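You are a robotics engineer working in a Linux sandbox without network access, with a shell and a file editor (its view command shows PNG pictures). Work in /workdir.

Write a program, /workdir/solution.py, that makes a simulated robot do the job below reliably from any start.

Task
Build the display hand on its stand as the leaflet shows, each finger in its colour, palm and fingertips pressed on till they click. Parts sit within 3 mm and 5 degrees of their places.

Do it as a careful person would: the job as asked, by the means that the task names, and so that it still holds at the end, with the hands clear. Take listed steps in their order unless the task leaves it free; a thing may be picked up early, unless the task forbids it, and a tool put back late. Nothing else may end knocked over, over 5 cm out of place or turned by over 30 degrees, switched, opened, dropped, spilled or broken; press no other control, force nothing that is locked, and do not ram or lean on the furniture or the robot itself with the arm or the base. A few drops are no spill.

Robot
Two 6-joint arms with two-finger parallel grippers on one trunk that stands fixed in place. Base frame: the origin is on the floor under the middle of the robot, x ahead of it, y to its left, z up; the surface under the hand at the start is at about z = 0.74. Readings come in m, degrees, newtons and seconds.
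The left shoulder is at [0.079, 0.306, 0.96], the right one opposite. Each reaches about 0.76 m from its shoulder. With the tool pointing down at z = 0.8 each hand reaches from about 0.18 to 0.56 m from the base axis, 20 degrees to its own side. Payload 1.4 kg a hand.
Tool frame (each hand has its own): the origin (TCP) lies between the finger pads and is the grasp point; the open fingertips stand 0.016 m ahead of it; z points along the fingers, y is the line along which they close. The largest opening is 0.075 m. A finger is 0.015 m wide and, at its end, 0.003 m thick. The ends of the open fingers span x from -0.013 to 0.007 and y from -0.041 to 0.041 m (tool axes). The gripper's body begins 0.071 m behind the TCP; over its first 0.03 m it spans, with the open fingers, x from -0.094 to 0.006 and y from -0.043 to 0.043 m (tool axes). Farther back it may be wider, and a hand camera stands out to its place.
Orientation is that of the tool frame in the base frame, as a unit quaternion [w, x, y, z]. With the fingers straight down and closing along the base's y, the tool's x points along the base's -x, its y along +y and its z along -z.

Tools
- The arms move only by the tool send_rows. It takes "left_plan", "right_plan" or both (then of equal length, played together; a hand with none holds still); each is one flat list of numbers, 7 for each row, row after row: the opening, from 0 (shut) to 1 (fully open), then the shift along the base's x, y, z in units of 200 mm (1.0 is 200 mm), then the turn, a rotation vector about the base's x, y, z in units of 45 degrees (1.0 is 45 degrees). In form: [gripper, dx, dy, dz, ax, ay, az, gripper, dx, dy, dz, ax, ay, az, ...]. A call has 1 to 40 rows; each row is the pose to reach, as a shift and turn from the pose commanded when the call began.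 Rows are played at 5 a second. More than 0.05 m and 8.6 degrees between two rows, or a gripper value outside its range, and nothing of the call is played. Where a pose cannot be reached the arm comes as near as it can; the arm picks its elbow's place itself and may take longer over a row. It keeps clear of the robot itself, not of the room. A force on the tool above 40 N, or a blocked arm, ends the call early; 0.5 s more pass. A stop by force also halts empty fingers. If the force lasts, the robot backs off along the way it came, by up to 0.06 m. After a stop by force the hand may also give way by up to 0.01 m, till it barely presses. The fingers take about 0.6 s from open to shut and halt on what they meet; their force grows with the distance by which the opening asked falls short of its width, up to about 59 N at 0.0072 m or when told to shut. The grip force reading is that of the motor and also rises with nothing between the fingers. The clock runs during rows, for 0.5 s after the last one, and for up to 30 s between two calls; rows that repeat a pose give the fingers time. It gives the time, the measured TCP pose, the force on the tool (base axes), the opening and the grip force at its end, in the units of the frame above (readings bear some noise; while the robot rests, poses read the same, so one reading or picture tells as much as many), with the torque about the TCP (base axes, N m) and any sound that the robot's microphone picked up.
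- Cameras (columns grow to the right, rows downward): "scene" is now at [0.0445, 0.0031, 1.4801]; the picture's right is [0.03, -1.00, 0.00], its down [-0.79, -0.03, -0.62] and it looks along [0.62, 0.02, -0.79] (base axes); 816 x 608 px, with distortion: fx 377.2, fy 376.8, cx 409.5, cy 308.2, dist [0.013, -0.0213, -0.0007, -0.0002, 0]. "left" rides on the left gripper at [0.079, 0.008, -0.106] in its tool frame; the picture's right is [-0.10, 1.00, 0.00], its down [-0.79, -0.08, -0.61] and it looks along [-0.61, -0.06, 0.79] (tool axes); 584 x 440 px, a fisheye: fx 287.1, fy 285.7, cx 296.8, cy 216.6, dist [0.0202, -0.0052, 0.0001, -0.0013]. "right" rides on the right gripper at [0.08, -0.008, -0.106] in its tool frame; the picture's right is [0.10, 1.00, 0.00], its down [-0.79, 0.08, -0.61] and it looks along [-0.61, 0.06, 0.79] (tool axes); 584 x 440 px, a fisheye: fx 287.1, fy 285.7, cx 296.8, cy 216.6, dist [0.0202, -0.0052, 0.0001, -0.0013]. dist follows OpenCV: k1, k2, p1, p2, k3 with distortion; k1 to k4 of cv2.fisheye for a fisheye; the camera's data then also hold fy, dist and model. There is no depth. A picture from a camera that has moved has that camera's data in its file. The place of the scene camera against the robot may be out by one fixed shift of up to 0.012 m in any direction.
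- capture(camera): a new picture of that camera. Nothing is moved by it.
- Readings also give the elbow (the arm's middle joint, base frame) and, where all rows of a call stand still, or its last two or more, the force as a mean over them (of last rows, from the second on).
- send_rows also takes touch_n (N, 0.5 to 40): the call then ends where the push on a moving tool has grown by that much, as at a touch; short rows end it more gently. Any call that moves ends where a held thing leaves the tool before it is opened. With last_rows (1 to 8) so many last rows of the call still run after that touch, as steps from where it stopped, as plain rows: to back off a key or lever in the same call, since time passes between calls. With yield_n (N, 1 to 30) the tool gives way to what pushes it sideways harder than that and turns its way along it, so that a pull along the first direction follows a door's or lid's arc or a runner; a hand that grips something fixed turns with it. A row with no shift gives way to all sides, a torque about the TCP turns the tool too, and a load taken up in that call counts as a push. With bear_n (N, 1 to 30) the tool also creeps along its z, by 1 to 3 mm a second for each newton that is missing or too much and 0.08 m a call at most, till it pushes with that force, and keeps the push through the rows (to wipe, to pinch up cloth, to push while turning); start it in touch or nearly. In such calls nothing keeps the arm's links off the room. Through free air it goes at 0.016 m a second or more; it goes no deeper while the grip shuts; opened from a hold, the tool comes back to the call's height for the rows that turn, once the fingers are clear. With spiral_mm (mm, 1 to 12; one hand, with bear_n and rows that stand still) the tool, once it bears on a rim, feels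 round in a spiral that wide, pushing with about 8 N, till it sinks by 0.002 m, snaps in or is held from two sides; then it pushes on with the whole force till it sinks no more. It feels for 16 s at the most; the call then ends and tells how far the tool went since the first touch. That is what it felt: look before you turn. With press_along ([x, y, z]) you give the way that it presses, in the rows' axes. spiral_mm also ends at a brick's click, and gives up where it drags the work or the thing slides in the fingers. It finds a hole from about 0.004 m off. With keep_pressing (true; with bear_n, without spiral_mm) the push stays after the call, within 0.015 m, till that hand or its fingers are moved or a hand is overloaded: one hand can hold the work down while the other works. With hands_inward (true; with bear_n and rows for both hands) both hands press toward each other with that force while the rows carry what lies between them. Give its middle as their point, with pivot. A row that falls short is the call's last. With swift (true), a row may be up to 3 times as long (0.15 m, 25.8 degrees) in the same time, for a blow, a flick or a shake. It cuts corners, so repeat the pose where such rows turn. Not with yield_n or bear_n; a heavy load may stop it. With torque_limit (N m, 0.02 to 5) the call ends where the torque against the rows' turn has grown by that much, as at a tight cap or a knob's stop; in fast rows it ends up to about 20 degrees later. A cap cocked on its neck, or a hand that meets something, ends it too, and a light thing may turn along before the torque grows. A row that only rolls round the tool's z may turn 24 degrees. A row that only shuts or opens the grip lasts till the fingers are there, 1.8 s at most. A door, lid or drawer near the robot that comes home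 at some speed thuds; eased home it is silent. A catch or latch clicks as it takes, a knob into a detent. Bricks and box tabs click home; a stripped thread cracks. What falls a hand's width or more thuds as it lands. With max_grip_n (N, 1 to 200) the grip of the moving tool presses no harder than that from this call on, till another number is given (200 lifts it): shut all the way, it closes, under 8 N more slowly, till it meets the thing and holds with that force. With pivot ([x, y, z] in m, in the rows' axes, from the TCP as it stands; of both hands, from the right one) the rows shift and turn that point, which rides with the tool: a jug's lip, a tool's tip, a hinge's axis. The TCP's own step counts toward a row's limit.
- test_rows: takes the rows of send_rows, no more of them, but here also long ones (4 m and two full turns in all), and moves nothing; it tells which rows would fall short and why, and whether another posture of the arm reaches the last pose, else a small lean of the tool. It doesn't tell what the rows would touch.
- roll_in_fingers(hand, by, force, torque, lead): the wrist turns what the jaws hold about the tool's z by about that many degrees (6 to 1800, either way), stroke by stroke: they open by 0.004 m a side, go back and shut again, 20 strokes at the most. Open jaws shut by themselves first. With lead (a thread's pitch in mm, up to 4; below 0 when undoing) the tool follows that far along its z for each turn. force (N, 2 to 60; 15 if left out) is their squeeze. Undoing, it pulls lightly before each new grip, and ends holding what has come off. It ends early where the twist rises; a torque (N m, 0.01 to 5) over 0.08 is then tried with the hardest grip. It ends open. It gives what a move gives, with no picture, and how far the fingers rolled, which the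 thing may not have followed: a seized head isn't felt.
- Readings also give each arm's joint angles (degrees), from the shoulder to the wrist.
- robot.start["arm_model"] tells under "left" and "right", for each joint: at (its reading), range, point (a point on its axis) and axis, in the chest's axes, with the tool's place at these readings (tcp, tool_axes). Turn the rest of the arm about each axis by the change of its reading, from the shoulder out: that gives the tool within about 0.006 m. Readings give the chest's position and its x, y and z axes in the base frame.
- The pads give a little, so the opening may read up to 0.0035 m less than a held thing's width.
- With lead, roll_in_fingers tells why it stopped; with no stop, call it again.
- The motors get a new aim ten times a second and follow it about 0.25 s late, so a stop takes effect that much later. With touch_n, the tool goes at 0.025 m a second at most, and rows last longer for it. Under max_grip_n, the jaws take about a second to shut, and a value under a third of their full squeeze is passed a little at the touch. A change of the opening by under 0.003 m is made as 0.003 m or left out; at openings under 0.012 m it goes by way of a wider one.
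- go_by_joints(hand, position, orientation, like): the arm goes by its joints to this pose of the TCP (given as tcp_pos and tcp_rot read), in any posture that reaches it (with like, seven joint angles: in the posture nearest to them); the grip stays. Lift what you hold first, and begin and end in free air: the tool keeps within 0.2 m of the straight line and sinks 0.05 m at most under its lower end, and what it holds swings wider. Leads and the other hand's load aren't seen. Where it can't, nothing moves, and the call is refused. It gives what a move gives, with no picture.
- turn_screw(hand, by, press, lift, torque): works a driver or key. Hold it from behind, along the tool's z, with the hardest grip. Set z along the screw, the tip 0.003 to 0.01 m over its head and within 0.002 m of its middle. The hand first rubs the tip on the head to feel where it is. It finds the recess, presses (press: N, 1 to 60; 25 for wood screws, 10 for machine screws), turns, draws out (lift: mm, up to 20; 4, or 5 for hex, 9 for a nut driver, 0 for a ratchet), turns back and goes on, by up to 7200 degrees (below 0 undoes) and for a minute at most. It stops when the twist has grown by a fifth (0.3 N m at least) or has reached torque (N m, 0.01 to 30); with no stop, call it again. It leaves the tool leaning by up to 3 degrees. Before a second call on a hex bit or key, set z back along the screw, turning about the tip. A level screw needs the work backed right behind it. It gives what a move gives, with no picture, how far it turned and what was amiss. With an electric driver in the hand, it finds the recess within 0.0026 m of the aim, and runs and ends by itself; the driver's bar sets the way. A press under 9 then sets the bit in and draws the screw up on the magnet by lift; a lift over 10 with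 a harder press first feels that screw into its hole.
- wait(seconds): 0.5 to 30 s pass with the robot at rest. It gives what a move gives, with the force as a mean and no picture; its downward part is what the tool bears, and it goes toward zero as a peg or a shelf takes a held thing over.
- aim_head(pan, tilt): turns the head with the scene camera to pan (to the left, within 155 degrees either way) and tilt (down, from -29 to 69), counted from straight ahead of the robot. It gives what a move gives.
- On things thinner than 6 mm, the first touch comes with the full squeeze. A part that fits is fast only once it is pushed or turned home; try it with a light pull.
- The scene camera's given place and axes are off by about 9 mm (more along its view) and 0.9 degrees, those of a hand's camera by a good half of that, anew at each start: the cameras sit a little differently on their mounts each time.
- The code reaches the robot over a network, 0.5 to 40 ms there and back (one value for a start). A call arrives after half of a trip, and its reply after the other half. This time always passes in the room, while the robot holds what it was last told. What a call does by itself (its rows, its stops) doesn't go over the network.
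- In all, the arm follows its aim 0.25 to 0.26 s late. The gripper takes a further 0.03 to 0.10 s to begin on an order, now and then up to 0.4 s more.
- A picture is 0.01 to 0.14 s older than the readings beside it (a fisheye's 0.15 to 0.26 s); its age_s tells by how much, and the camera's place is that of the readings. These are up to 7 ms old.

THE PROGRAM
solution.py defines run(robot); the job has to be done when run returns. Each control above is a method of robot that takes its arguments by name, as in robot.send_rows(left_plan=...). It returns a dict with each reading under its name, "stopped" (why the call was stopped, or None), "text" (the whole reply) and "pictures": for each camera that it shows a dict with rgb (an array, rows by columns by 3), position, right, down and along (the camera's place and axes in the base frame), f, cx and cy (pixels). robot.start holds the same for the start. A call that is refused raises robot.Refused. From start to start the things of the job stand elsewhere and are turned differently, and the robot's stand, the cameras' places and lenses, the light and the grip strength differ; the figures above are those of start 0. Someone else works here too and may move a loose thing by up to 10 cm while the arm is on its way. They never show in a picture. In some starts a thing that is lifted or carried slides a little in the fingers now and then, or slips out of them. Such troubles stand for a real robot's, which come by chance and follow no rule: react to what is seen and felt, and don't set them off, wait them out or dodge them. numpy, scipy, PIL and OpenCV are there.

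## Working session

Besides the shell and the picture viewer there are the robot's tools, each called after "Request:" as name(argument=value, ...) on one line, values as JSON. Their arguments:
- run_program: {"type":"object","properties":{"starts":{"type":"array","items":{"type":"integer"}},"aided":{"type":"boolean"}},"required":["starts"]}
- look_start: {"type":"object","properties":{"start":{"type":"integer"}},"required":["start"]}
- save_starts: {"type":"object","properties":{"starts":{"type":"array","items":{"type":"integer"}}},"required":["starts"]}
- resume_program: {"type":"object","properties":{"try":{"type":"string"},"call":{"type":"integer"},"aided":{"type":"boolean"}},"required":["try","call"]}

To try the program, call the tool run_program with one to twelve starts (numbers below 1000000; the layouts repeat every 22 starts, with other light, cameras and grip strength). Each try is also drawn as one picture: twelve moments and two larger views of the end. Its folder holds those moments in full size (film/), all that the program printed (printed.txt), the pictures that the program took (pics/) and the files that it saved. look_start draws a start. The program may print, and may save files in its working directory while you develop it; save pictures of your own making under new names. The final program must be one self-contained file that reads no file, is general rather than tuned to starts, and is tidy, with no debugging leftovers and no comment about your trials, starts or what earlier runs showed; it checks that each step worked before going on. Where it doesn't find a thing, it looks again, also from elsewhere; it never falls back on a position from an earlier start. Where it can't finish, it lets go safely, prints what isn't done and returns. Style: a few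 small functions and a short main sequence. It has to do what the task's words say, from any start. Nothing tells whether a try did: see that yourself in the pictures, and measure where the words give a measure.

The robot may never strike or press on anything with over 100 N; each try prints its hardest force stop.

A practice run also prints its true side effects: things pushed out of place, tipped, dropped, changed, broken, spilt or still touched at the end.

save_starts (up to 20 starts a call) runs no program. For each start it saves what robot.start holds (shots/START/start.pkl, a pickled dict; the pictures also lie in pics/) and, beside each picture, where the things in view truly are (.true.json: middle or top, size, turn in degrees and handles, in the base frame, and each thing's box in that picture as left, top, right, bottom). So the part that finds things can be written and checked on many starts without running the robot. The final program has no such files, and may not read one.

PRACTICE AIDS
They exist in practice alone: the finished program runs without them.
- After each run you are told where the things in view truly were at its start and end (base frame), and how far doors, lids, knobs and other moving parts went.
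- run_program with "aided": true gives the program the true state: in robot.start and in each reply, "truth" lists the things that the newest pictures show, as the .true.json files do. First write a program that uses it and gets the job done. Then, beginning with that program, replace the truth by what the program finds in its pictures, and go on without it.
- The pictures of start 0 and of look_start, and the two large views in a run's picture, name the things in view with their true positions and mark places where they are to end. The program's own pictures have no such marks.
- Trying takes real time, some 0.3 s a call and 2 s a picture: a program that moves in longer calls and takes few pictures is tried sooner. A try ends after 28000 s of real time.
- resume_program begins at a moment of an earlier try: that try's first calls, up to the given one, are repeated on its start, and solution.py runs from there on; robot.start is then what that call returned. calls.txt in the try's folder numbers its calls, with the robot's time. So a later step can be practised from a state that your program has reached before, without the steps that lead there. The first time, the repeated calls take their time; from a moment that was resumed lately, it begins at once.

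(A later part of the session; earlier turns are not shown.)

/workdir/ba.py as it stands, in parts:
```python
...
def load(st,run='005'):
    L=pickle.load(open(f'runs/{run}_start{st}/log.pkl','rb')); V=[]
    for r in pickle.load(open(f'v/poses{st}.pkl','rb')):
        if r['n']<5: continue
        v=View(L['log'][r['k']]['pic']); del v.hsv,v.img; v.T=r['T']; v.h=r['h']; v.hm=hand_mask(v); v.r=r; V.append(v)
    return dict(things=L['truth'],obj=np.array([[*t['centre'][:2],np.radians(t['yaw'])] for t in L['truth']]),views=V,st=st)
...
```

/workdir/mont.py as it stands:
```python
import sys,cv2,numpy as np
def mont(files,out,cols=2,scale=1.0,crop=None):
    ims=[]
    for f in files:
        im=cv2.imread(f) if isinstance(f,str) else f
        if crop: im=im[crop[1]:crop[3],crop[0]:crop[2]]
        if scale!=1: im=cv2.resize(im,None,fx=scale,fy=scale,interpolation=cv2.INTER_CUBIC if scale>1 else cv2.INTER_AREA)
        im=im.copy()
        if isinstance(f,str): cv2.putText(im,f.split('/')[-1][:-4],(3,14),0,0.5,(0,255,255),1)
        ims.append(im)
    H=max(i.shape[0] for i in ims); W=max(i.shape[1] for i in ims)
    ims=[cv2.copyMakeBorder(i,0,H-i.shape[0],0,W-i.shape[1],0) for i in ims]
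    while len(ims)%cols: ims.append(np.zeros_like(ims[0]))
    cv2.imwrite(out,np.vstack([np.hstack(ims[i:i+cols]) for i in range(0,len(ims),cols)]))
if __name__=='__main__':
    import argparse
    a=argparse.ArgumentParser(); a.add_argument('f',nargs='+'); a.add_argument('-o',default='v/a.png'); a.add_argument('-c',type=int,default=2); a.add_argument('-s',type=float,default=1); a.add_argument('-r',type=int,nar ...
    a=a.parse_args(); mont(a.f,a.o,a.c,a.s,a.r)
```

```bash
cd /workdir; cat vis.py; cat models.py; cat t8.py
```

```text
import numpy as np, cv2
from kin import *
def frame(p=(0,0,0),R=np.eye(3)):
    T=np.eye(4);T[:3,:3]=R;T[:3,3]=p;return T
def inv(T): return frame(-T[:3,:3].T@T[:3,3],T[:3,:3].T)
def app(T,X): return np.asarray(X)@T[:3,:3].T+T[:3,3]
def expm(v): return frame(v[:3],cv2.Rodrigues(np.asarray(v[3:],float))[0])
def logm(T): return np.r_[T[:3,3],Rot.from_matrix(T[:3,:3]).as_rotvec()]
def unit(v): v=np.asarray(v,float); return v/np.linalg.norm(v,axis=-1,keepdims=True)
WOOD=np.array([215.,160,115])
RGB=dict(red=(196,52,29),orange=(206,95,21),yellow=(204,131,20),green=(50,128,32),teal=(35,138,123),blue=(47,121,168),purple=(114,56,143),white=(205,195,195),dark=(50,50,50))
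HUE=dict(red=(-12,15),orange=(15,30),yellow=(30,50),green=(75,135),teal=(155,186),blue=(190,220),purple=(255,305))
SAT=dict(red=.72,orange=.76,yellow=.76,green=.5,teal=.5,blue=.45,purple=.42)
GAM=[1.4]
class View:
    def __init__(s,pic):
        s.pic=pic; s.fish=pic['model']=='fisheye'; s.k=np.array(pic['dist'],float)
        s.F=np.array([pic['f'],pic['fy']]); s.c=np.array([pic['cx'],pic['cy']])
        U,_,V=np.linalg.svd(np.array([pic['right'],pic['down'],pic['along']]).T)
        s.T0=frame(pic['position'],U@V); s.T=s.T0.copy()
        f=pic['rgb'][::3,::3].reshape(-1,3).astype(np.float32)+1; r,g,b=f.T
        ok=(r>90)&(r>g*1.08)&(g>b*1.02)&(r<g*1.9)&(r<b*3.2)&(r>b*1.3)&(r<254)
        w=np.median(f[ok],0) if ok.sum()>500 else WOOD
        s.img=pic['rgb'].astype(np.float32)*(WOOD/w).astype(np.float32)
        s.hsv=cv2.cvtColor(cv2.GaussianBlur(s.img,(0,0),.7)/255,cv2.COLOR_RGB2HSV)
        s.lin=255*(s.img/255)**np.float32(GAM[0])
        s.size=np.array(s.img.shape[1::-1])
    def pix(s,X):
        X=np.asarray(X,float)
        if s.fish:
            r=np.hypot(X[...,0],X[...,1])+1e-12; t=np.arctan2(r,X[...,2]); t2=np.minimum(t*t,1.8)
            d=t*(1+t2*(s.k[0]+t2*(s.k[1]+t2*(s.k[2]+t2*s.k[3]))))
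            return X[...,:2]*(d/r)[...,None]*s.F+s.c
        x,y=X[...,0]/X[...,2],X[...,1]/X[...,2]; r2=x*x+y*y; k=s.k; q=np.minimum(r2,2.2); g=1+q*(k[0]+q*(k[1]+q*k[4]))
        return np.stack([x*g+2*k[2]*x*y+k[3]*(r2+2*x*x),y*g+k[2]*(r2+2*y*y)+2*k[3]*x*y],-1)*s.F+s.c
    def project(s,X): return s.pix(app(inv(s.T),X))
    def rays(s,uv):
        uv=np.asarray(uv,float); m=(uv-s.c)/s.F
        def mk(m):
            if not s.fish: return unit(np.concatenate([m,np.ones_like(m[...,:1])],-1))
            t=np.linalg.norm(m,axis=-1,keepdims=True)+1e-12; return np.concatenate([m/t*np.sin(t),np.cos(t)],-1)
        for _ in range(6): m=m+(uv-s.pix(mk(m)))/s.F
        return mk(m)
    def onplane(s,uv,z):
        d=s.rays(uv)@s.T[:3,:3].T; return s.T[:3,3]+d*((z-s.T[2,3])/d[...,2])[...,None]
    def mask(s,col):
        H,S,V=cv2.split(s.hsv)
        if col=='dark': return (V<.42)&(S<.42)
        if col=='white': return (V>.5)&(S<.24)
        lo,hi=HUE[col]; return ((H-lo)%360<hi-lo)&(S>SAT[col])&(V>.2)
    def blobs(s,col,amin=12):
        m=cv2.morphologyEx(s.mask(col).astype(np.uint8),cv2.MORPH_OPEN,np.ones((2,2),np.uint8),anchor=(0,0)) if 0 else s.mask(col).astype(np.uint8)
        out=[]
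        for c in cv2.findContours(m,cv2.RETR_EXTERNAL,cv2.CHAIN_APPROX_NONE)[0]:
            M=cv2.moments(c)
            if M['m00']>=amin: out.append((np.array([M['m10'],M['m01']])/M['m00'],M['m00']+len(c)/2,c[:,0]))
        return out
    def contrast(s,col):
        a,b=np.array(RGB[col],float)**GAM[0],unit(WOOD**GAM[0]); w=-b if col=='dark' else a-b*(a@b)
        return unit(w).astype(np.float32)
def lathe(prof,n=40):
    a=np.arange(n)*2*np.pi/n
    return np.vstack([np.c_[r*np.cos(a),r*np.sin(a),np.full(n,z)] for r,z in prof])/1000
def prism(poly,w): return np.array([(x,y,z) for x,z in poly for y in(-w/2,w/2)])/1000
def outline(v,P,step=2.5,idx=False):
    """P convex vertices in camera frame -> points, pixels, outward normals"""
    d=unit(P.mean(0)); e1=unit(np.cross([0,1,0.01],d)); e2=np.cross(d,e1); z=P@d
    if z.min()<.005 or d[2]<.2: return None
    m=np.c_[P@e1,P@e2]/z[:,None]*v.F[0]
    i=cv2.convexHull(m.astype(np.float32),returnPoints=False)[:,0]; j=np.roll(i,-1)
    L=np.linalg.norm(m[j]-m[i],axis=1)+1e-9; cum=np.r_[0,np.cumsum(L)]
    n=int(np.clip(cum[-1]/step,16,260)); t=(np.arange(n)+.5)*cum[-1]/n; k=np.searchsorted(cum,t)-1
    E=P[j[k]]-P[i[k]]; X=P[i[k]]+E*((t-cum[k])/L[k])[:,None]
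    uv=v.pix(X); tan=unit(v.pix(X+unit(E)*1e-4)-uv)
    if idx: return X,uv,np.c_[tan[:,1],-tan[:,0]],i[k],j[k],(t-cum[k])/L[k]
    return X,uv,np.c_[tan[:,1],-tan[:,0]]
def edges(v,uv,n,col,reach):
    t=np.arange(-reach-2,reach+2.01,.5); g=(uv[:,None]+n[:,None]*t[:,None]).astype(np.float32)
    p=cv2.remap(v.lin,g[...,0],g[...,1],cv2.INTER_CUBIC,borderMode=cv2.BORDER_REPLICATE)@v.contrast(col)
    d=cv2.filter2D(p,-1,np.array([[1,2,2,0,-2,-2,-1]],np.float32)/5)[:,3:-3]; t=t[3:-3]
    k=np.argmax((d*(1-.4*(t/(reach+.5))**2))[:,1:-1],1)+1; r=np.arange(len(k))
    a,b,c=d[r,k-1],d[r,k],d[r,k+1]; den=a-2*b+c
    off=t[k]+.5*np.clip(.5*(a-c)/np.minimum(den,-1e-6),-1,1)
    return off,np.where((den<0)&(b>=np.maximum(a,c)-.3),b,0)
def jac(v,X,n):
    """d(n.uv)/dX in the camera frame"""
    uv=v.pix(X); return np.stack([((v.pix(X+e*1e-5)-uv)*n).sum(1) for e in np.eye(3)],1)/1e-5
from vis import *
def seg(d,h,c=1.5): return [lathe([(d/2-c,0),(d/2,c),(d/2,h-c),(d/2-c,h)])]
COL={.034:'orange',.031:'red',.018:'red',.036:'yellow',.022:'yellow',.032:'green',.019:'green',.025:'purple',.015:'purple',.021:'blue',.024:'teal',.014:'dark',.074:'dark',.138:'white'}
def from_truth(t):
    n=t['name'];h=t['size'][2];c=np.array(t['centre']);col=COL[h]
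    T=frame([c[0],c[1],.74],rz(np.radians(t['yaw'])))
    if 'segment' in n: return dict(name=n[0]+col,col=col,T=T,P=seg(t['size'][0]*1000,h*1000),mid=[0,0,h/2])
    if n=='hand stand': return dict(name='stand',col=col,T=T,P=[prism([(-75,0),(75,0),(75,12),(-75,12)],100)],mid=[0,0,.01])
    if n=='wrist ring': return dict(name='ring',col=col,T=T,P=seg(38,14,3),mid=[0,0,.007])
    if n=='cuff': return dict(name='cuff',col=col,T=T,P=[lathe([(27,0),(27,12),(24,21),(21,24)])],mid=[0,0,.012])
import pickle
from vis import *
from mont import mont
import scipy.sparse as sp, scipy.sparse.linalg as spl
np.set_printoptions(precision=2,suppress=True,linewidth=200)
# vertices (x, thickness, z) from the outer base round the tip to the far edge of the inner face
F=np.array([(5,26,-52),(5,25,-42),(5,17,-28),(5,9.5,-13),(5,5.5,0),(5,2.5,15),(5,0,16),(-6,0,16),(-18,0,1),(-32,0,-14),(-48,0,-29)],float)
def samp(F,w):
    out=[]
    for s in (1,-1):
        for i in range(len(F)-1):
            n=max(2,int(np.linalg.norm(F[i+1]-F[i])/1.7)); out+=[(s,i,f) for f in (np.arange(n)+.5)/n]
    s,i,f=np.array(out).T; i=i.astype(int); P=(F[i]*(1-f[:,None])+F[i+1]*f[:,None])/1000; E=F[i+1]-F[i]
    P[:,1]=s*(P[:,1]+w/2); E[:,1]*=s
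    return P,unit(E),s,i,f
def proj(v,F):
    P,E,s,i,f=samp(F,v.w); X=app(inv(v.M),P); uv=v.pix(X); t=unit(v.pix(X+E@v.M[:3,:3]*1e-4)-uv)
    return X,uv,np.c_[-t[:,1],t[:,0]]*s[:,None],s,i,f
def coarse(v,F):
    X,uv,n,*_=proj(v,F); g=np.mgrid[-16:17:2,-16:17:2,-20:21:2].reshape(3,-1).T/1000; U=v.pix(X[None,::2]+g[:,None]); n=n[::2]
    b=np.minimum(cv2.GaussianBlur(v.img.max(2),(0,0),1.5),150)
    f=lambda U:cv2.remap(b,U[...,0].astype(np.float32),U[...,1].astype(np.float32),1)
    sc=(f(U+3*n)-f(U-3*n)).mean(1)-np.linalg.norm(g,axis=1)*100; v.M=v.M@frame(-g[sc.argmax()])
V=[]
for st in range(22):
    s=pickle.load(open(f'shots/{st}/start.pkl','rb'))
    for h in SIDE:
        v=View(s['pictures'][h]); v.M0=inv(frame(*pose(s,h)))@v.T0; v.M=v.M0.copy(); v.w=s[h+'_width']; v.g=len(V); v.st=(st,h); coarse(v,F); V.append(v)
for e in pickle.load(open('runs/006_start0/log.pkl','rb')):
    if 'pic' in e and e['tag']=='fing' and e['read']['right_width']>.01:
        for rep in range(3): v=View(e['pic']); v.M0=V[1].M0; v.M=V[1].M.copy(); v.w=e['read']['right_width']; v.g=1; v.st='f'; V.append(v)
F0=F.copy(); nF=F.size; N=nF+6*44
free=np.ones(F.shape)*3; free[:,2]=.01; free[6:,1]=.01; free[:2,2]=3; free[5,2]=.5; free[:7,0]=1.5; free[8:,0]=6
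for reach in (6,4,3,3,2,2):
    H=np.zeros((N,N)); b=np.zeros(N); es=[];ii=[]
    for v in V:
        X,uv,n,s,i,f=proj(v,F); off,st=edges(v,uv,n,'dark',reach); off=off+.45; g=jac(v,X,n); gt=g@v.M[:3,:3].T/1000; gt[:,1]*=s
        J=np.zeros((len(X),N)); r=np.arange(len(X))
        for c in range(3): J[r,3*i+c]+=gt[:,c]*(1-f); J[r,3*i+3+c]+=gt[:,c]*f
        J[:,nF+6*v.g:nF+6*v.g+6]=np.c_[g,np.cross(X,g)]
        w=(st>25)/(1+(off/(reach/2))**2)**2/.7**2; H+=J.T@(J*w[:,None]); b+=J.T@(w*off); es.append(off[st>25]); ii.append(i[st>25])
    pw=np.r_[1/free.ravel()**2,np.tile([1/.005**2]*3+[1/.004**2]*3,44)]; pr=np.r_[(F0-F).ravel(),np.concatenate([logm(inv(v.M0)@v.M) for v in V[:44]])]
    x=np.linalg.solve(H+np.diag(pw),b+pw*pr); F+=x[:nF].reshape(-1,3)
    for v in V: v.M=v.M@inv(expm(x[nF+6*v.g:nF+6*v.g+6]))
e=np.concatenate(es);ii=np.concatenate(ii); print([round(float(np.median(np.abs(e[ii==k]))*1.48),2) for k in range(len(F)-1)]); print(F.round(1).tolist())
D=np.array([logm(inv(v.M0)@v.M) for v in V[:44]])*[1000,1000,1000,57.3,57.3,57.3]; print(D.mean(0),D.std(0),np.abs(D).max(0))
for k in (0,1,26,27,38,39): print(V[k].st,D[k])
ims=[]
for v in (V[15],V[23],V[-1],V[8]):
    im=cv2.resize(v.pic['rgb'][...,::-1],None,fx=1.7,fy=1.7,interpolation=cv2.INTER_CUBIC)
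    for u in proj(v,F)[1]: cv2.circle(im,tuple(map(int,np.round((u+.5)*1.7-.5))),0,(0,255,255),-1)
    ims.append(im[270:650,120:900])
mont(ims,'v/a.png',2)
```

View /workdir/start0/pics/000_scene.png

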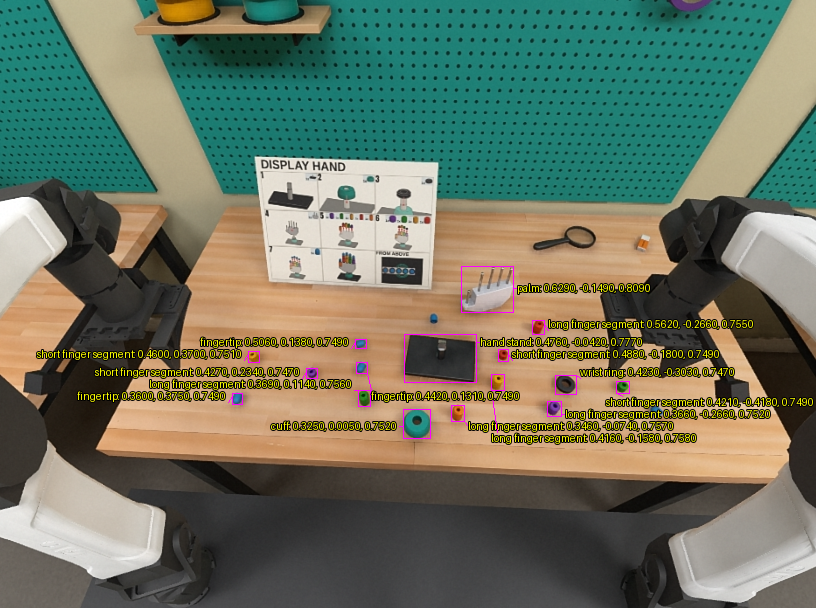

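```bash
cd /workdir; cat t5.py | head -80; cat t6.py | head -60; cat t3.py; ls runs; ls runs/005_start0 | head; ls runs/005_start0/pics | head -5; python3 - <<'E'
import json,glob
print(open(glob.glob('shots/0/pics/*scene.true.json')[0]).read()[:1500])
E
```

```text
import pickle,sys
from vis import *
from scipy.optimize import least_squares
np.set_printoptions(precision=2,suppress=True,linewidth=200)
S,sets=pickle.load(open('v/ba1.4.pkl','rb'))
def torque(h,q):
    p,R,P,A=fk(h,q,True)
    com=[(1.47,(P[1]+P[2])/2,1),(.98,(P[2]+P[3])/2,2),(.47,(P[3]+P[4])/2,3),(.40,P[4],4),(.75,P[4]+R@[0,0,.07],5),(.1,p+R@[.079,0,-.106],5)]
    return np.array([sum(np.cross(c-P[j],[0,0,-9.81*m])@A[j] for m,c,k in com if k>=j) for j in range(6)])
for D in sets:
  for h in SIDE:
    V=[v for v in D['views'] if v['h']==h]
    G=[inv(frame(*pose(v['read'],h)))@v['T0'] for v in V]; M0=G[0]@expm(np.mean([logm(inv(G[0])@g) for g in G],0))
    for v in V: t=v['T0']@inv(M0); v['q']=ik(h,t[:3,3],t[:3,:3]); v['tau']=torque(h,v['q'])
    def res(x,mode,raw=False):
        out=[]
        for v in V:
            q=v['q']+x[6:12]
            if mode>=1: q=q+x[12:18]*v['tau']
            if mode>=2: q=q+x[18:24]*np.tanh(v['tau']/.05)
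            e=logm(inv(frame(*fk(h,q))@M0@expm(x[:6]))@v['T'])
            out.append(e if raw else np.linalg.cholesky(np.linalg.inv(np.linalg.inv(v['H'])+np.diag([.0007**2]*3+[.003**2]*3))).T@e)
        return np.array(out) if raw else np.r_[np.concatenate(out),x[:3]/.01,x[3:6]/.02,x[6:]/.05]
    for mode in (0,1,2):
        x=least_squares(res,np.zeros(24),args=(mode,),loss='soft_l1').x; e=res(x,mode,True); md=np.median(np.abs(e),0)*1.48
        print(D['st'],h[0],len(V),'res',md[:3]*1000,np.degrees(md[3:]),'mount',x[:3]*1000,np.degrees(x[3:6]),'off',np.degrees(x[6:12]),*(['flex',np.degrees(x[13:18])] if mode else []),*(['play',np.degrees(x[19:24])] if mode>1 else []))
exec(open('t5.py').read().split("for D in sets:")[0])
for D in sets:
  L=pickle.load(open(f"runs/005_start{D['st']}/log.pkl",'rb'))['log']
  for h in SIDE:
    V=[v for v in D['views'] if v['h']==h]
    G=[inv(frame(*pose(v['read'],h)))@v['T0'] for v in V]; M0=G[0]@expm(np.mean([logm(inv(G[0])@g) for g in G],0))
    for v in V:
        t=v['T0']@inv(M0); v['q']=ik(h,t[:3,3],t[:3,:3]); v['tau']=torque(h,v['q'])
        pr=L[v['k']-1]; v['dq']=v['q']-ik(h,*pose(pr['read'],h)) if pr['cam']==h else np.zeros(6)
        v['L']=np.linalg.cholesky(np.linalg.inv(np.linalg.inv(v['H'])*2+np.diag([.0002**2]*3+[.001**2]*3))).T
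    B=frame([.06,.3*SIDE[h],.96])
    def model(x,q):
        p,R,P,A=fk(h,q,True); p=p+x[29]*unit(P[2]-P[1])+x[30]*unit(P[3]-P[2])
        return B@expm(np.r_[x[24:29],0])@inv(B)@frame(p,R)@M0@expm(x[:6])
    def res(x,raw=False):
        out=[];dd=[]
        for v in V:
            q=v['q']+x[6:12]+x[12:18]*v['tau']+x[18:24]*np.tanh(v['dq']/.02)
            f=lambda q: logm(inv(model(x,q))@v['T'])
            e=f(q); out.append(v['L']@e if not raw else e)
            if raw:
                J=v['L']@np.array([(f(q+d*1e-5)-e)/1e-5 for d in np.eye(6)]).T; dd.append(-np.linalg.solve(J.T@J+np.eye(6)/.01**2,J.T@v['L']@e))
        return (np.array(out),np.array(dd)) if raw else np.r_[np.concatenate(out),x[:3]/.01,x[3:6]/.02,x[6:12]/.05,x[12:24]/.01,x[24:]/.01]
    x=least_squares(res,np.zeros(31),loss='soft_l1',max_nfev=25,x_scale='jac').x; e,dd=res(x,True); md=np.median(np.abs(e),0)*1.48
    print(D['st'],h[0],'res',md[:3]*1000,np.degrees(md[3:]),'jres',np.degrees(np.median(np.abs(dd),0)*1.48),'base',x[24:27]*1000,np.degrees(x[27:29]),'len',x[29:]*1000,'\n   mount',x[:3]*1000,np.degrees(x[3:6]),'off',np.degrees(x[6:12]),'flex',np.degrees(x[13:18]),'dir',np.degrees(x[18:24]))
import pickle,sys
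from models import *
from mont import mont
np.set_printoptions(precision=2,suppress=True,linewidth=190)
def coarse(v,B):
    pairs=[]
    for b in B:
        if b['col'] in HUE:
            X=app(inv(v.T),app(b['T'],b['mid'])); d=unit(X)
            for c,a,_ in v.blobs(b['col'],25):
                r=v.rays(c)
                if r@d>np.cos(np.radians(11)): pairs.append((b['name'],d,r))
    best=None
    for i,p in enumerate(pairs):
        for q in pairs[:i]:
            if p[0]==q[0]: continue
            R=Rot.align_vectors([p[2],q[2]],[p[1],q[1]])[0]
            if R.magnitude()>.2: continue
            inl=[x for x in pairs if R.apply(x[1])@x[2]>np.cos(.03)]
            if best is None or len(inl)>len(best): best=inl
    if best is None or len(best)<3: return 0
    R=Rot.align_vectors([x[2] for x in best],[x[1] for x in best])[0].as_matrix()
    v.T=v.T@frame(R=R.T); return len(best)
def hand_mask(v):
    m=np.zeros(v.lin.shape[:2],np.uint8)
    cv2.fillPoly(m,[np.array([(85,330),(205,165),(240,165),(235,310),(350,310),(350,170),(390,170),(500,330),(500,440),(85,440)])],1)
    yy,xx=np.mgrid[:440,:584]; m[np.hypot(xx-v.c[0],yy-v.c[1])>295]=1; m[:5]=1;m[:,:5]=1;m[:,-5:]=1
    return m
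def measure(v,B,reach,hm):
    out=[]
    for b in B:
        for P in b['P']:
            o=outline(v,app(inv(v.T)@b['T'],P))
            if o is None: continue
            X,uv,n=o; iu=np.round(uv).astype(int); ok=(iu>=0).all(1)&(iu<v.size).all(1)
            ok[ok]&=hm[iu[ok,1],iu[ok,0]]==0
            if ok.sum()<8: continue
            X,uv,n=X[ok],uv[ok],n[ok]; off,st=edges(v,uv,n,b['col'],reach); ok=st>(15 if b['col']=='dark' else 6)
            if ok.sum()>=8: out.append((b,X[ok],uv[ok],n[ok],off[ok]))
    return out
def refine(v,B,hm,reaches=(8,6,4,3,2,2)):
    for reach in reaches:
        M=measure(v,B,reach,hm)
        if len(M)<3: return None
        X,uv,n,off=[np.concatenate([m[k] for m in M]) for k in(1,2,3,4)]
        g=jac(v,X,n); J=np.c_[g,np.cross(X,g)]; x=np.zeros(6)
        for s in (reach/2,reach/4,reach/4):
            w=1/(1+((off-J@x)/s)**2)**2; H=J.T@(J*w[:,None])+np.diag([1e3]*3+[1e2]*3); x=np.linalg.solve(H,J.T@(w*off))
        v.T=v.T@inv(expm(x))
    return M,np.sqrt(np.average((off-J@x)**2,weights=w)),w.mean(),H
def draw(v,M,s=2):
    im=cv2.resize(v.pic['rgb'][...,::-1],None,fx=s,fy=s,interpolation=cv2.INTER_CUBIC)
    for b,X,uv,n,off in M:
        for u in uv: cv2.circle(im,tuple(np.round((u+.5)*s-.5).astype(int)),0,(0,255,255),-1)
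    return im
if __name__=='__main__':
  for st in (0,13,19):
    D=pickle.load(open(f'runs/005_start{st}/log.pkl','rb')); B=[b for b in map(from_truth,D['truth']) if b]
    res=[];ims=[]
    for k,e in enumerate(D['log']):
        if e['cam']=='scene': continue
        v=View(e['pic']); nc=coarse(v,B); hm=hand_mask(v)
        r=refine(v,B,hm) if nc else None
        if r is None: continue
        res.append(dict(k=k,h=e['cam'],T=v.T,T0=v.T0,H=r[3],read=e['read'],cmd=e['cmd'],rms=r[1],w=r[2],n=len(r[0])))
        d=logm(inv(v.T0)@v.T)
        if st==0 and k%3==0: print(k,e['cam'],nc,len(r[0]),'%.2f %.2f'%r[1:3],d[:3]*1000,np.degrees(d[3:]))
        if k in(5,40): ims.append(draw(v,r[0]))
    pickle.dump(res,open(f'v/poses{st}.pkl','wb')); print(st,len(res))
    if st==0: mont(ims,'v/a.png',1)
003_start2
004_start0
005_start0
005_start13
005_start19
006_start0
007_start0
calls.txt
film
film.png
log.pkl
pics
printed.txt
solution.py
000_left.json
000_left.png
000_right.json
000_right.png
000_scene.json
{"time_s": 0.0, "things": [{"name": "hand stand", "centre": [0.476, -0.042, 0.777], "size": [0.15, 0.1, 0.074], "yaw": -95.0, "tilt": 0, "foot_top_z": [0.74, 0.814], "box": [404, 334, 476, 382]}, {"name": "cuff", "centre": [0.325, 0.005, 0.752], "size": [0.054, 0.054, 0.024], "yaw": -53.0, "tilt": 0, "foot_top_z": [0.74, 0.764], "box": [403, 409, 430, 438]}, {"name": "wrist ring", "centre": [0.423, -0.303, 0.747], "size": [0.038, 0.038, 0.014], "yaw": 41.0, "tilt": 0, "foot_top_z": [0.74, 0.754], "box": [555, 375, 576, 394]}, {"name": "long finger segment", "centre": [0.346, -0.074, 0.757], "size": [0.021, 0.021, 0.034], "yaw": 131.0, "tilt": 0, "foot_top_z": [0.74, 0.774], "box": [451, 405, 464, 421]}, {"name": "long finger segment", "centre": [0.562, -0.266, 0.755], "size":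 [0.021, 0.021, 0.031], "yaw": -97.0, "tilt": 0, "foot_top_z": [0.74, 0.771], "box": [532, 320, 544, 334]}, {"name": "short finger segment", "centre": [0.488, -0.18, 0.749], "size": [0.019, 0.019, 0.018], "yaw": 12.0, "tilt": 0, "foot_top_z": [0.74, 0.758], "box": [498, 349, 508, 361]}, {"name": "long finger segment", "centre": [0.416, -0.158, 0.758], "size": [0.021, 0.021, 0.036], "yaw": -103.0, "tilt": 0, "foot_top_z": [0.74, 0.776], "box": [491, 374, 504, 390]}, {"name": "short finger segment", "centre": [0.46, 0.37, 0.751], "size": [0.019, 0.019, 0.022], "yaw": -42.0, "tilt": 0, "foot_top_z": [0.74, 0.762], "box": [248, 351, 259, 362]}, {"name": "long finger segment", "centre": [0.369, 0.114, 0.756], 
```

```bash
cd /workdir; python3 - <<'E'
import json,glob,numpy as np
for s in range(22):
    t=json.load(open(glob.glob(f'shots/{s}/pics/*scene.true.json')[0]))
    t=t if isinstance(t,list) else t.get('things',t)
    o=[]
    for x in t:
        if x['name'] in('hand stand','palm'):
            c=np.array(x['centre']); 
            o.append(f"{x['name'][-5:]} {c[0]:.3f} {c[1]:+.3f} yaw {x['yaw']:+.0f} | L r{np.hypot(c[0]-.06,c[1]-.3):.2f} a{np.degrees(np.arctan2(c[1]-.3,c[0]-.06)):+.0f} R r{np.hypot(c[0]-.06,c[1]+.3):.2f} a{np.degrees(np.arctan2(c[1]+.3,c[0]-.06)):+.0f}")
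    print(s,'   '.join(sorted(o,reverse=True)))
E
```

```text
0 stand 0.476 -0.042 yaw -95 | L r0.54 a-39 R r0.49 a+32   palm 0.629 -0.149 yaw -69 | L r0.72 a-38 R r0.59 a+15
1 stand 0.488 +0.061 yaw -105 | L r0.49 a-29 R r0.56 a+40   palm 0.463 -0.131 yaw -76 | L r0.59 a-47 R r0.44 a+23
2 stand 0.280 +0.190 yaw -88 | L r0.25 a-27 R r0.54 a+66   palm 0.484 -0.202 yaw -88 | L r0.66 a-50 R r0.44 a+13
3 stand 0.433 +0.188 yaw -25 | L r0.39 a-17 R r0.61 a+53   palm 0.478 -0.182 yaw -123 | L r0.64 a-49 R r0.43 a+16
4 stand 0.480 +0.046 yaw -113 | L r0.49 a-31 R r0.54 a+39   palm 0.589 -0.086 yaw -89 | L r0.65 a-36 R r0.57 a+22
5 stand 0.513 +0.081 yaw +153 | L r0.50 a-26 R r0.59 a+40   palm 0.693 -0.026 yaw -125 | L r0.71 a-27 R r0.69 a+23
6 stand 0.493 +0.051 yaw +136 | L r0.50 a-30 R r0.56 a+39   palm 0.555 -0.124 yaw -82 | L r0.65 a-41 R r0.53 a+20
7 stand 0.464 +0.005 yaw +106 | L r0.50 a-36 R r0.51 a+37   palm 0.592 -0.161 yaw -93 | L r0.70 a-41 R r0.55 a+15
8 stand 0.352 -0.143 yaw -115 | L r0.53 a-57 R r0.33 a+28   palm 0.491 -0.169 yaw -83 | L r0.64 a-47 R r0.45 a+17
9 stand 0.388 +0.265 yaw +94 | L r0.33 a-6 R r0.65 a+60   palm 0.548 +0.076 yaw -97 | L r0.54 a-25 R r0.62 a+38
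10 stand 0.468 -0.011 yaw +16 | L r0.51 a-37 R r0.50 a+35   palm 0.600 -0.073 yaw -96 | L r0.66 a-35 R r0.59 a+23
11 stand 0.389 +0.220 yaw -98 | L r0.34 a-14 R r0.62 a+58   palm 0.597 -0.163 yaw -85 | L r0.71 a-41 R r0.55 a+14
12 stand 0.527 +0.083 yaw +178 | L r0.51 a-25 R r0.60 a+39   palm 0.473 -0.052 yaw -64 | L r0.54 a-40 R r0.48 a+31
13 stand 0.412 -0.108 yaw -97 | L r0.54 a-49 R r0.40 a+29   palm 0.672 -0.194 yaw -121 | L r0.79 a-39 R r0.62 a+10
14 stand 0.519 +0.026 yaw -62 | L r0.53 a-31 R r0.56 a+35   palm 0.646 -0.176 yaw -102 | L r0.75 a-39 R r0.60 a+12
15 stand 0.341 -0.108 yaw +96 | L r0.50 a-55 R r0.34 a+34   palm 0.715 -0.144 yaw -88 | L r0.79 a-34 R r0.67 a+13
16 stand 0.516 +0.136 yaw -67 | L r0.48 a-20 R r0.63 a+44   palm 0.703 -0.082 yaw -64 | L r0.75 a-31 R r0.68 a+19
17 stand 0.478 -0.030 yaw -106 | L r0.53 a-38 R r0.50 a+33   palm 0.531 -0.267 yaw -86 | L r0.74 a-50 R r0.47 a+4
18 stand 0.450 -0.093 yaw +86 | L r0.55 a-45 R r0.44 a+28   palm 0.552 -0.295 yaw -63 | L r0.77 a-50 R r0.49 a+1
19 stand 0.496 +0.037 yaw -90 | L r0.51 a-31 R r0.55 a+38   palm 0.671 -0.056 yaw -100 | L r0.71 a-30 R r0.66 a+22
20 stand 0.475 -0.125 yaw -9 | L r0.59 a-46 R r0.45 a+23   palm 0.556 -0.284 yaw -120 | L r0.77 a-50 R r0.50 a+2
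21 stand 0.531 +0.026 yaw -171 | L r0.54 a-30 R r0.57 a+35   palm 0.664 -0.163 yaw -75 | L r0.76 a-37 R r0.62 a+13
```

```bash
cd /workdir; cat mont.py; python3 - <<'E'
import pickle,numpy as np
D=pickle.load(open('runs/005_start0/log.pkl','rb'))
print(D.keys()); print([ (t['name'],t['centre'],t['size']) for t in D['truth'] if t['name'] not in('long finger segment','short finger segment')])
e=D['log'][3]; print(e.keys(), e['read'].keys()); print(e['read']['text']); print({k:v for k,v in e['pic'].items() if k!='rgb'})
print([e['cam'][0] for e in D['log']])
import json,glob
names={}
for f in glob.glob('shots/*/pics/*.true.json'):
    for t in json.load(open(f))['things']: names[t['name']]=names.get(t['name'],0)+1
print(names)
E
cat runs/005_start0/solution.py | tail -40
```

```text
import sys,cv2,numpy as np
def mont(files,out,cols=2,scale=1.0,crop=None):
    ims=[]
    for f in files:
        im=cv2.imread(f) if isinstance(f,str) else f
        if crop: im=im[crop[1]:crop[3],crop[0]:crop[2]]
        if scale!=1: im=cv2.resize(im,None,fx=scale,fy=scale,interpolation=cv2.INTER_CUBIC if scale>1 else cv2.INTER_AREA)
        im=im.copy()
        if isinstance(f,str): cv2.putText(im,f.split('/')[-1][:-4],(3,14),0,0.5,(0,255,255),1)
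        ims.append(im)
    H=max(i.shape[0] for i in ims); W=max(i.shape[1] for i in ims)
    ims=[cv2.copyMakeBorder(i,0,H-i.shape[0],0,W-i.shape[1],0) for i in ims]
    while len(ims)%cols: ims.append(np.zeros_like(ims[0]))
    cv2.imwrite(out,np.vstack([np.hstack(ims[i:i+cols]) for i in range(0,len(ims),cols)]))
if __name__=='__main__':
    import argparse
    a=argparse.ArgumentParser(); a.add_argument('f',nargs='+'); a.add_argument('-o',default='v/a.png'); a.add_argument('-c',type=int,default=2); a.add_argument('-s',type=float,default=1); a.add_argument('-r',type=int,nargs=4)
    a=a.parse_args(); mont(a.f,a.o,a.c,a.s,a.r)
dict_keys(['log', 'truth'])
[('hand stand', [0.476, -0.042, 0.777], [0.15, 0.1, 0.074]), ('cuff', [0.325, 0.005, 0.752], [0.054, 0.054, 0.024]), ('wrist ring', [0.423, -0.303, 0.747], [0.038, 0.038, 0.014]), ('palm', [0.629, -0.149, 0.809], [0.119, 0.025, 0.138]), ('fingertip', [0.36, 0.375, 0.749], [0.018, 0.018, 0.021]), ('fingertip', [0.506, 0.138, 0.749], [0.018, 0.018, 0.021]), ('fingertip', [0.442, 0.131, 0.749], [0.018, 0.018, 0.021])]
dict_keys(['cam', 'pic', 'read', 'cmd']) dict_keys(['stopped', 'text', 't', 'left_tcp_pos', 'left_tcp_rot', 'left_wrist_force', 'left_mean force', 'left_ft_torque', 'left_width', 'left_finger_force', 'left_joint angles', 'left_elbow', 'right_tcp_pos', 'right_tcp_rot', 'right_wrist_force', 'right_mean force', 'right_ft_torque', 'right_width', 'right_finger_force', 'right_joint angles', 'right_elbow', "left joints allow a turn about the tool's z of", 'chest position', 'chest axes', 'head pan, tilt'])
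t: 11.5
left_tcp_pos: [0.2498, 0.4411, 0.993]
left_tcp_rot: [0.044, 0.346, 0.931, 0.109]
left_wrist_force: [-1.1, 0.5, -0.5]
left_mean force: [-1.56, -0.3, -1.34]
left_ft_torque: [-0.04, -0.06, 0.02]
left_width: 0.075
left_finger_force: 0.1
left_joint angles: [-23.1, -16.2, 0.0, 116.8, 67.1, 95.5, -64.4]
left_elbow: [0.0109, 0.2789, 1.214]
right_tcp_pos: [0.1493, -0.5486, 0.9798]
right_tcp_rot: [0.075, 0.499, 0.862, -0.044]
right_wrist_force: [-0.1, 1.3, -0.3]
right_mean force: [-0.05, 1.44, -0.67]
right_ft_torque: [0.03, 0.02, -0.01]
right_width: 0.075
right_finger_force: 0.1
right_joint angles: [-69.7, -1.5, 0.0, 105.2, 66.4, 88.4, -9.4]
right_elbow: [0.065, -0.312, 1.2241]
left joints allow a turn about the tool's z of: [50.0, -200.0]
chest position: [-0.0, 0.0001, 0.96]
chest axes: [[1.0, 0.0, 0.0], [0.0, 1.0, 0.0], [0.0, 0.0, 1.0]]
head pan, tilt: [2.0, 51.9]
{'position': array([0.1769, 0.4796, 1.098 ]), 'right': array([0.7039, 0.6707, 0.2337]), 'down': array([ 0.4504, -0.676 ,  0.5832]), 'along': array([ 0.5491, -0.3052, -0.778 ]), 'f': 287.1, 'cx': 296.8, 'cy': 216.6, 'fy': 285.7, 'dist': array([ 0.0202, -0.0052,  0.0001, -0.0013]), 'model': 'fisheye', 'age_s': 0.197}
['s', 'l', 'l', 'l', 'l', 'l', 'l', 'l', 'l', 'l', 'l', 'l', 'l', 'l', 'l', 'l', 'l', 'l', 'l', 'l', 'l', 'l', 'l', 'l', 'l', 'l', 'l', 'l', 'l', 'l', 'l', 'l', 'l', 'l', 'l', 'l', 'l', 'r', 'r', 'r', 'r', 'r', 'r', 'r', 'r', 'r', 'r', 'r', 'r', 'r', 'r', 'r', 'r', 'r', 'r', 'r', 'r', 'r', 'r', 'r', 'r', 'r', 'r', 'r', 'r', 'r', 'r', 'r', 'r', 'r', 'r', 'r', 'r']
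{'hand stand': 66, 'cuff': 66, 'wrist ring': 66, 'long finger segment': 330, 'short finger segment': 264, 'palm': 66, 'fingertip': 198}
import pickle,time
class Arm:
    def __init__(s,robot,h): s.robot=robot;s.h=h;s.r=robot.start;s.p,s.R=pose(s.r,h)
    def go(s,p,R,g=1.0,hold=2,step=0.035):
        d=np.array(p)-s.p; rv=Rot.from_matrix(R@s.R.T).as_rotvec(degrees=True)
        n=int(max(1,np.ceil(np.linalg.norm(d)/step),np.ceil(np.linalg.norm(rv)/7)))
        rows=[]
        for k in list(range(1,n+1))+[n]*hold: rows+=[g,*(d*k/n/0.2),*(rv*k/n/45)]
        s.r=s.robot.send_rows(**{s.h+'_plan':[float(v) for v in rows]})
        s.p,s.R=np.array(p),R
        if s.r['stopped'] or 'reach' in s.r['text']: print(s.r['stopped'],s.r['text'])
def pathok(h,p0,R0,p1,R1):
    rv=Rot.from_matrix(R1@R0.T).as_rotvec()
    return all(margin(h,p0+(p1-p0)*t,Rot.from_rotvec(rv*t).as_matrix()@R0)>3 for t in np.linspace(0.05,1,20))
def run(robot):
    rng=np.random.default_rng(int(robot.start['left_tcp_pos'][0]*1e4))
    A={h:Arm(robot,h) for h in SIDE}; log=[]
    T={t['name']:np.array(t['centre']) for t in robot.start['truth']}
    def park(h): A[h].go([0.15,0.55*SIDE[h],0.98],ori(60*SIDE[h],10))
    for h in SIDE: park(h)
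    r=robot.capture(camera='scene'); log.append(dict(cam='scene',pic=r['pictures']['scene'],truth=r['truth']))
    for h in SIDE:
        a=A[h]; k=0
        while k<36:
            p=np.array([rng.uniform(.25,.56),SIDE[h]*rng.uniform(-.08,.38),rng.uniform(.85,.97)])
            rad=np.degrees(np.arctan2(p[1]-.3*SIDE[h],p[0]-.06))
            R=ori(rad+rng.uniform(-80,80),rng.uniform(-20,40),rng.uniform(-8,8))
            if margin(h,p,R)<5 or not pathok(h,a.p,a.R,p,R): continue
            ok=True
            for t in np.linspace(0.05,1,10):
                m=a.p+(p-a.p)*t
                if m[2]<.93 and np.linalg.norm((m-T['palm'])[:2])<.2: ok=False
                if m[2]<.87 and np.linalg.norm((m-T['hand stand'])[:2])<.15: ok=False
            if not ok: continue
            for j in range(2 if k%4==0 else 1):
                if j: p=p+rng.normal(0,.004,3)
                a.go(p,R); r=robot.capture(camera=h); k+=1
                log.append(dict(cam=h,pic=r['pictures'][h],read={x:y for x,y in a.r.items() if x not in('pictures','truth')},cmd=(a.p,a.R)))
        mid=np.array([.3,.3*SIDE[h],.97]); a.go(mid,ori(0,15)); park(h)
    pickle.dump(dict(log=log,truth=robot.start['truth']),open('log.pkl','wb'))
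```

```bash
cd /workdir; python3 - <<'E'
from mont import mont
import glob
fs=[sorted(glob.glob(f'shots/{s}/pics/*scene.png'))[0] for s in (4,5,9,15,16,21)]
import cv2
mont([cv2.imread(f)[130:500,110:720] for f in fs],'v/a.png',2,1.25)
E
```

```text
(no output)
```

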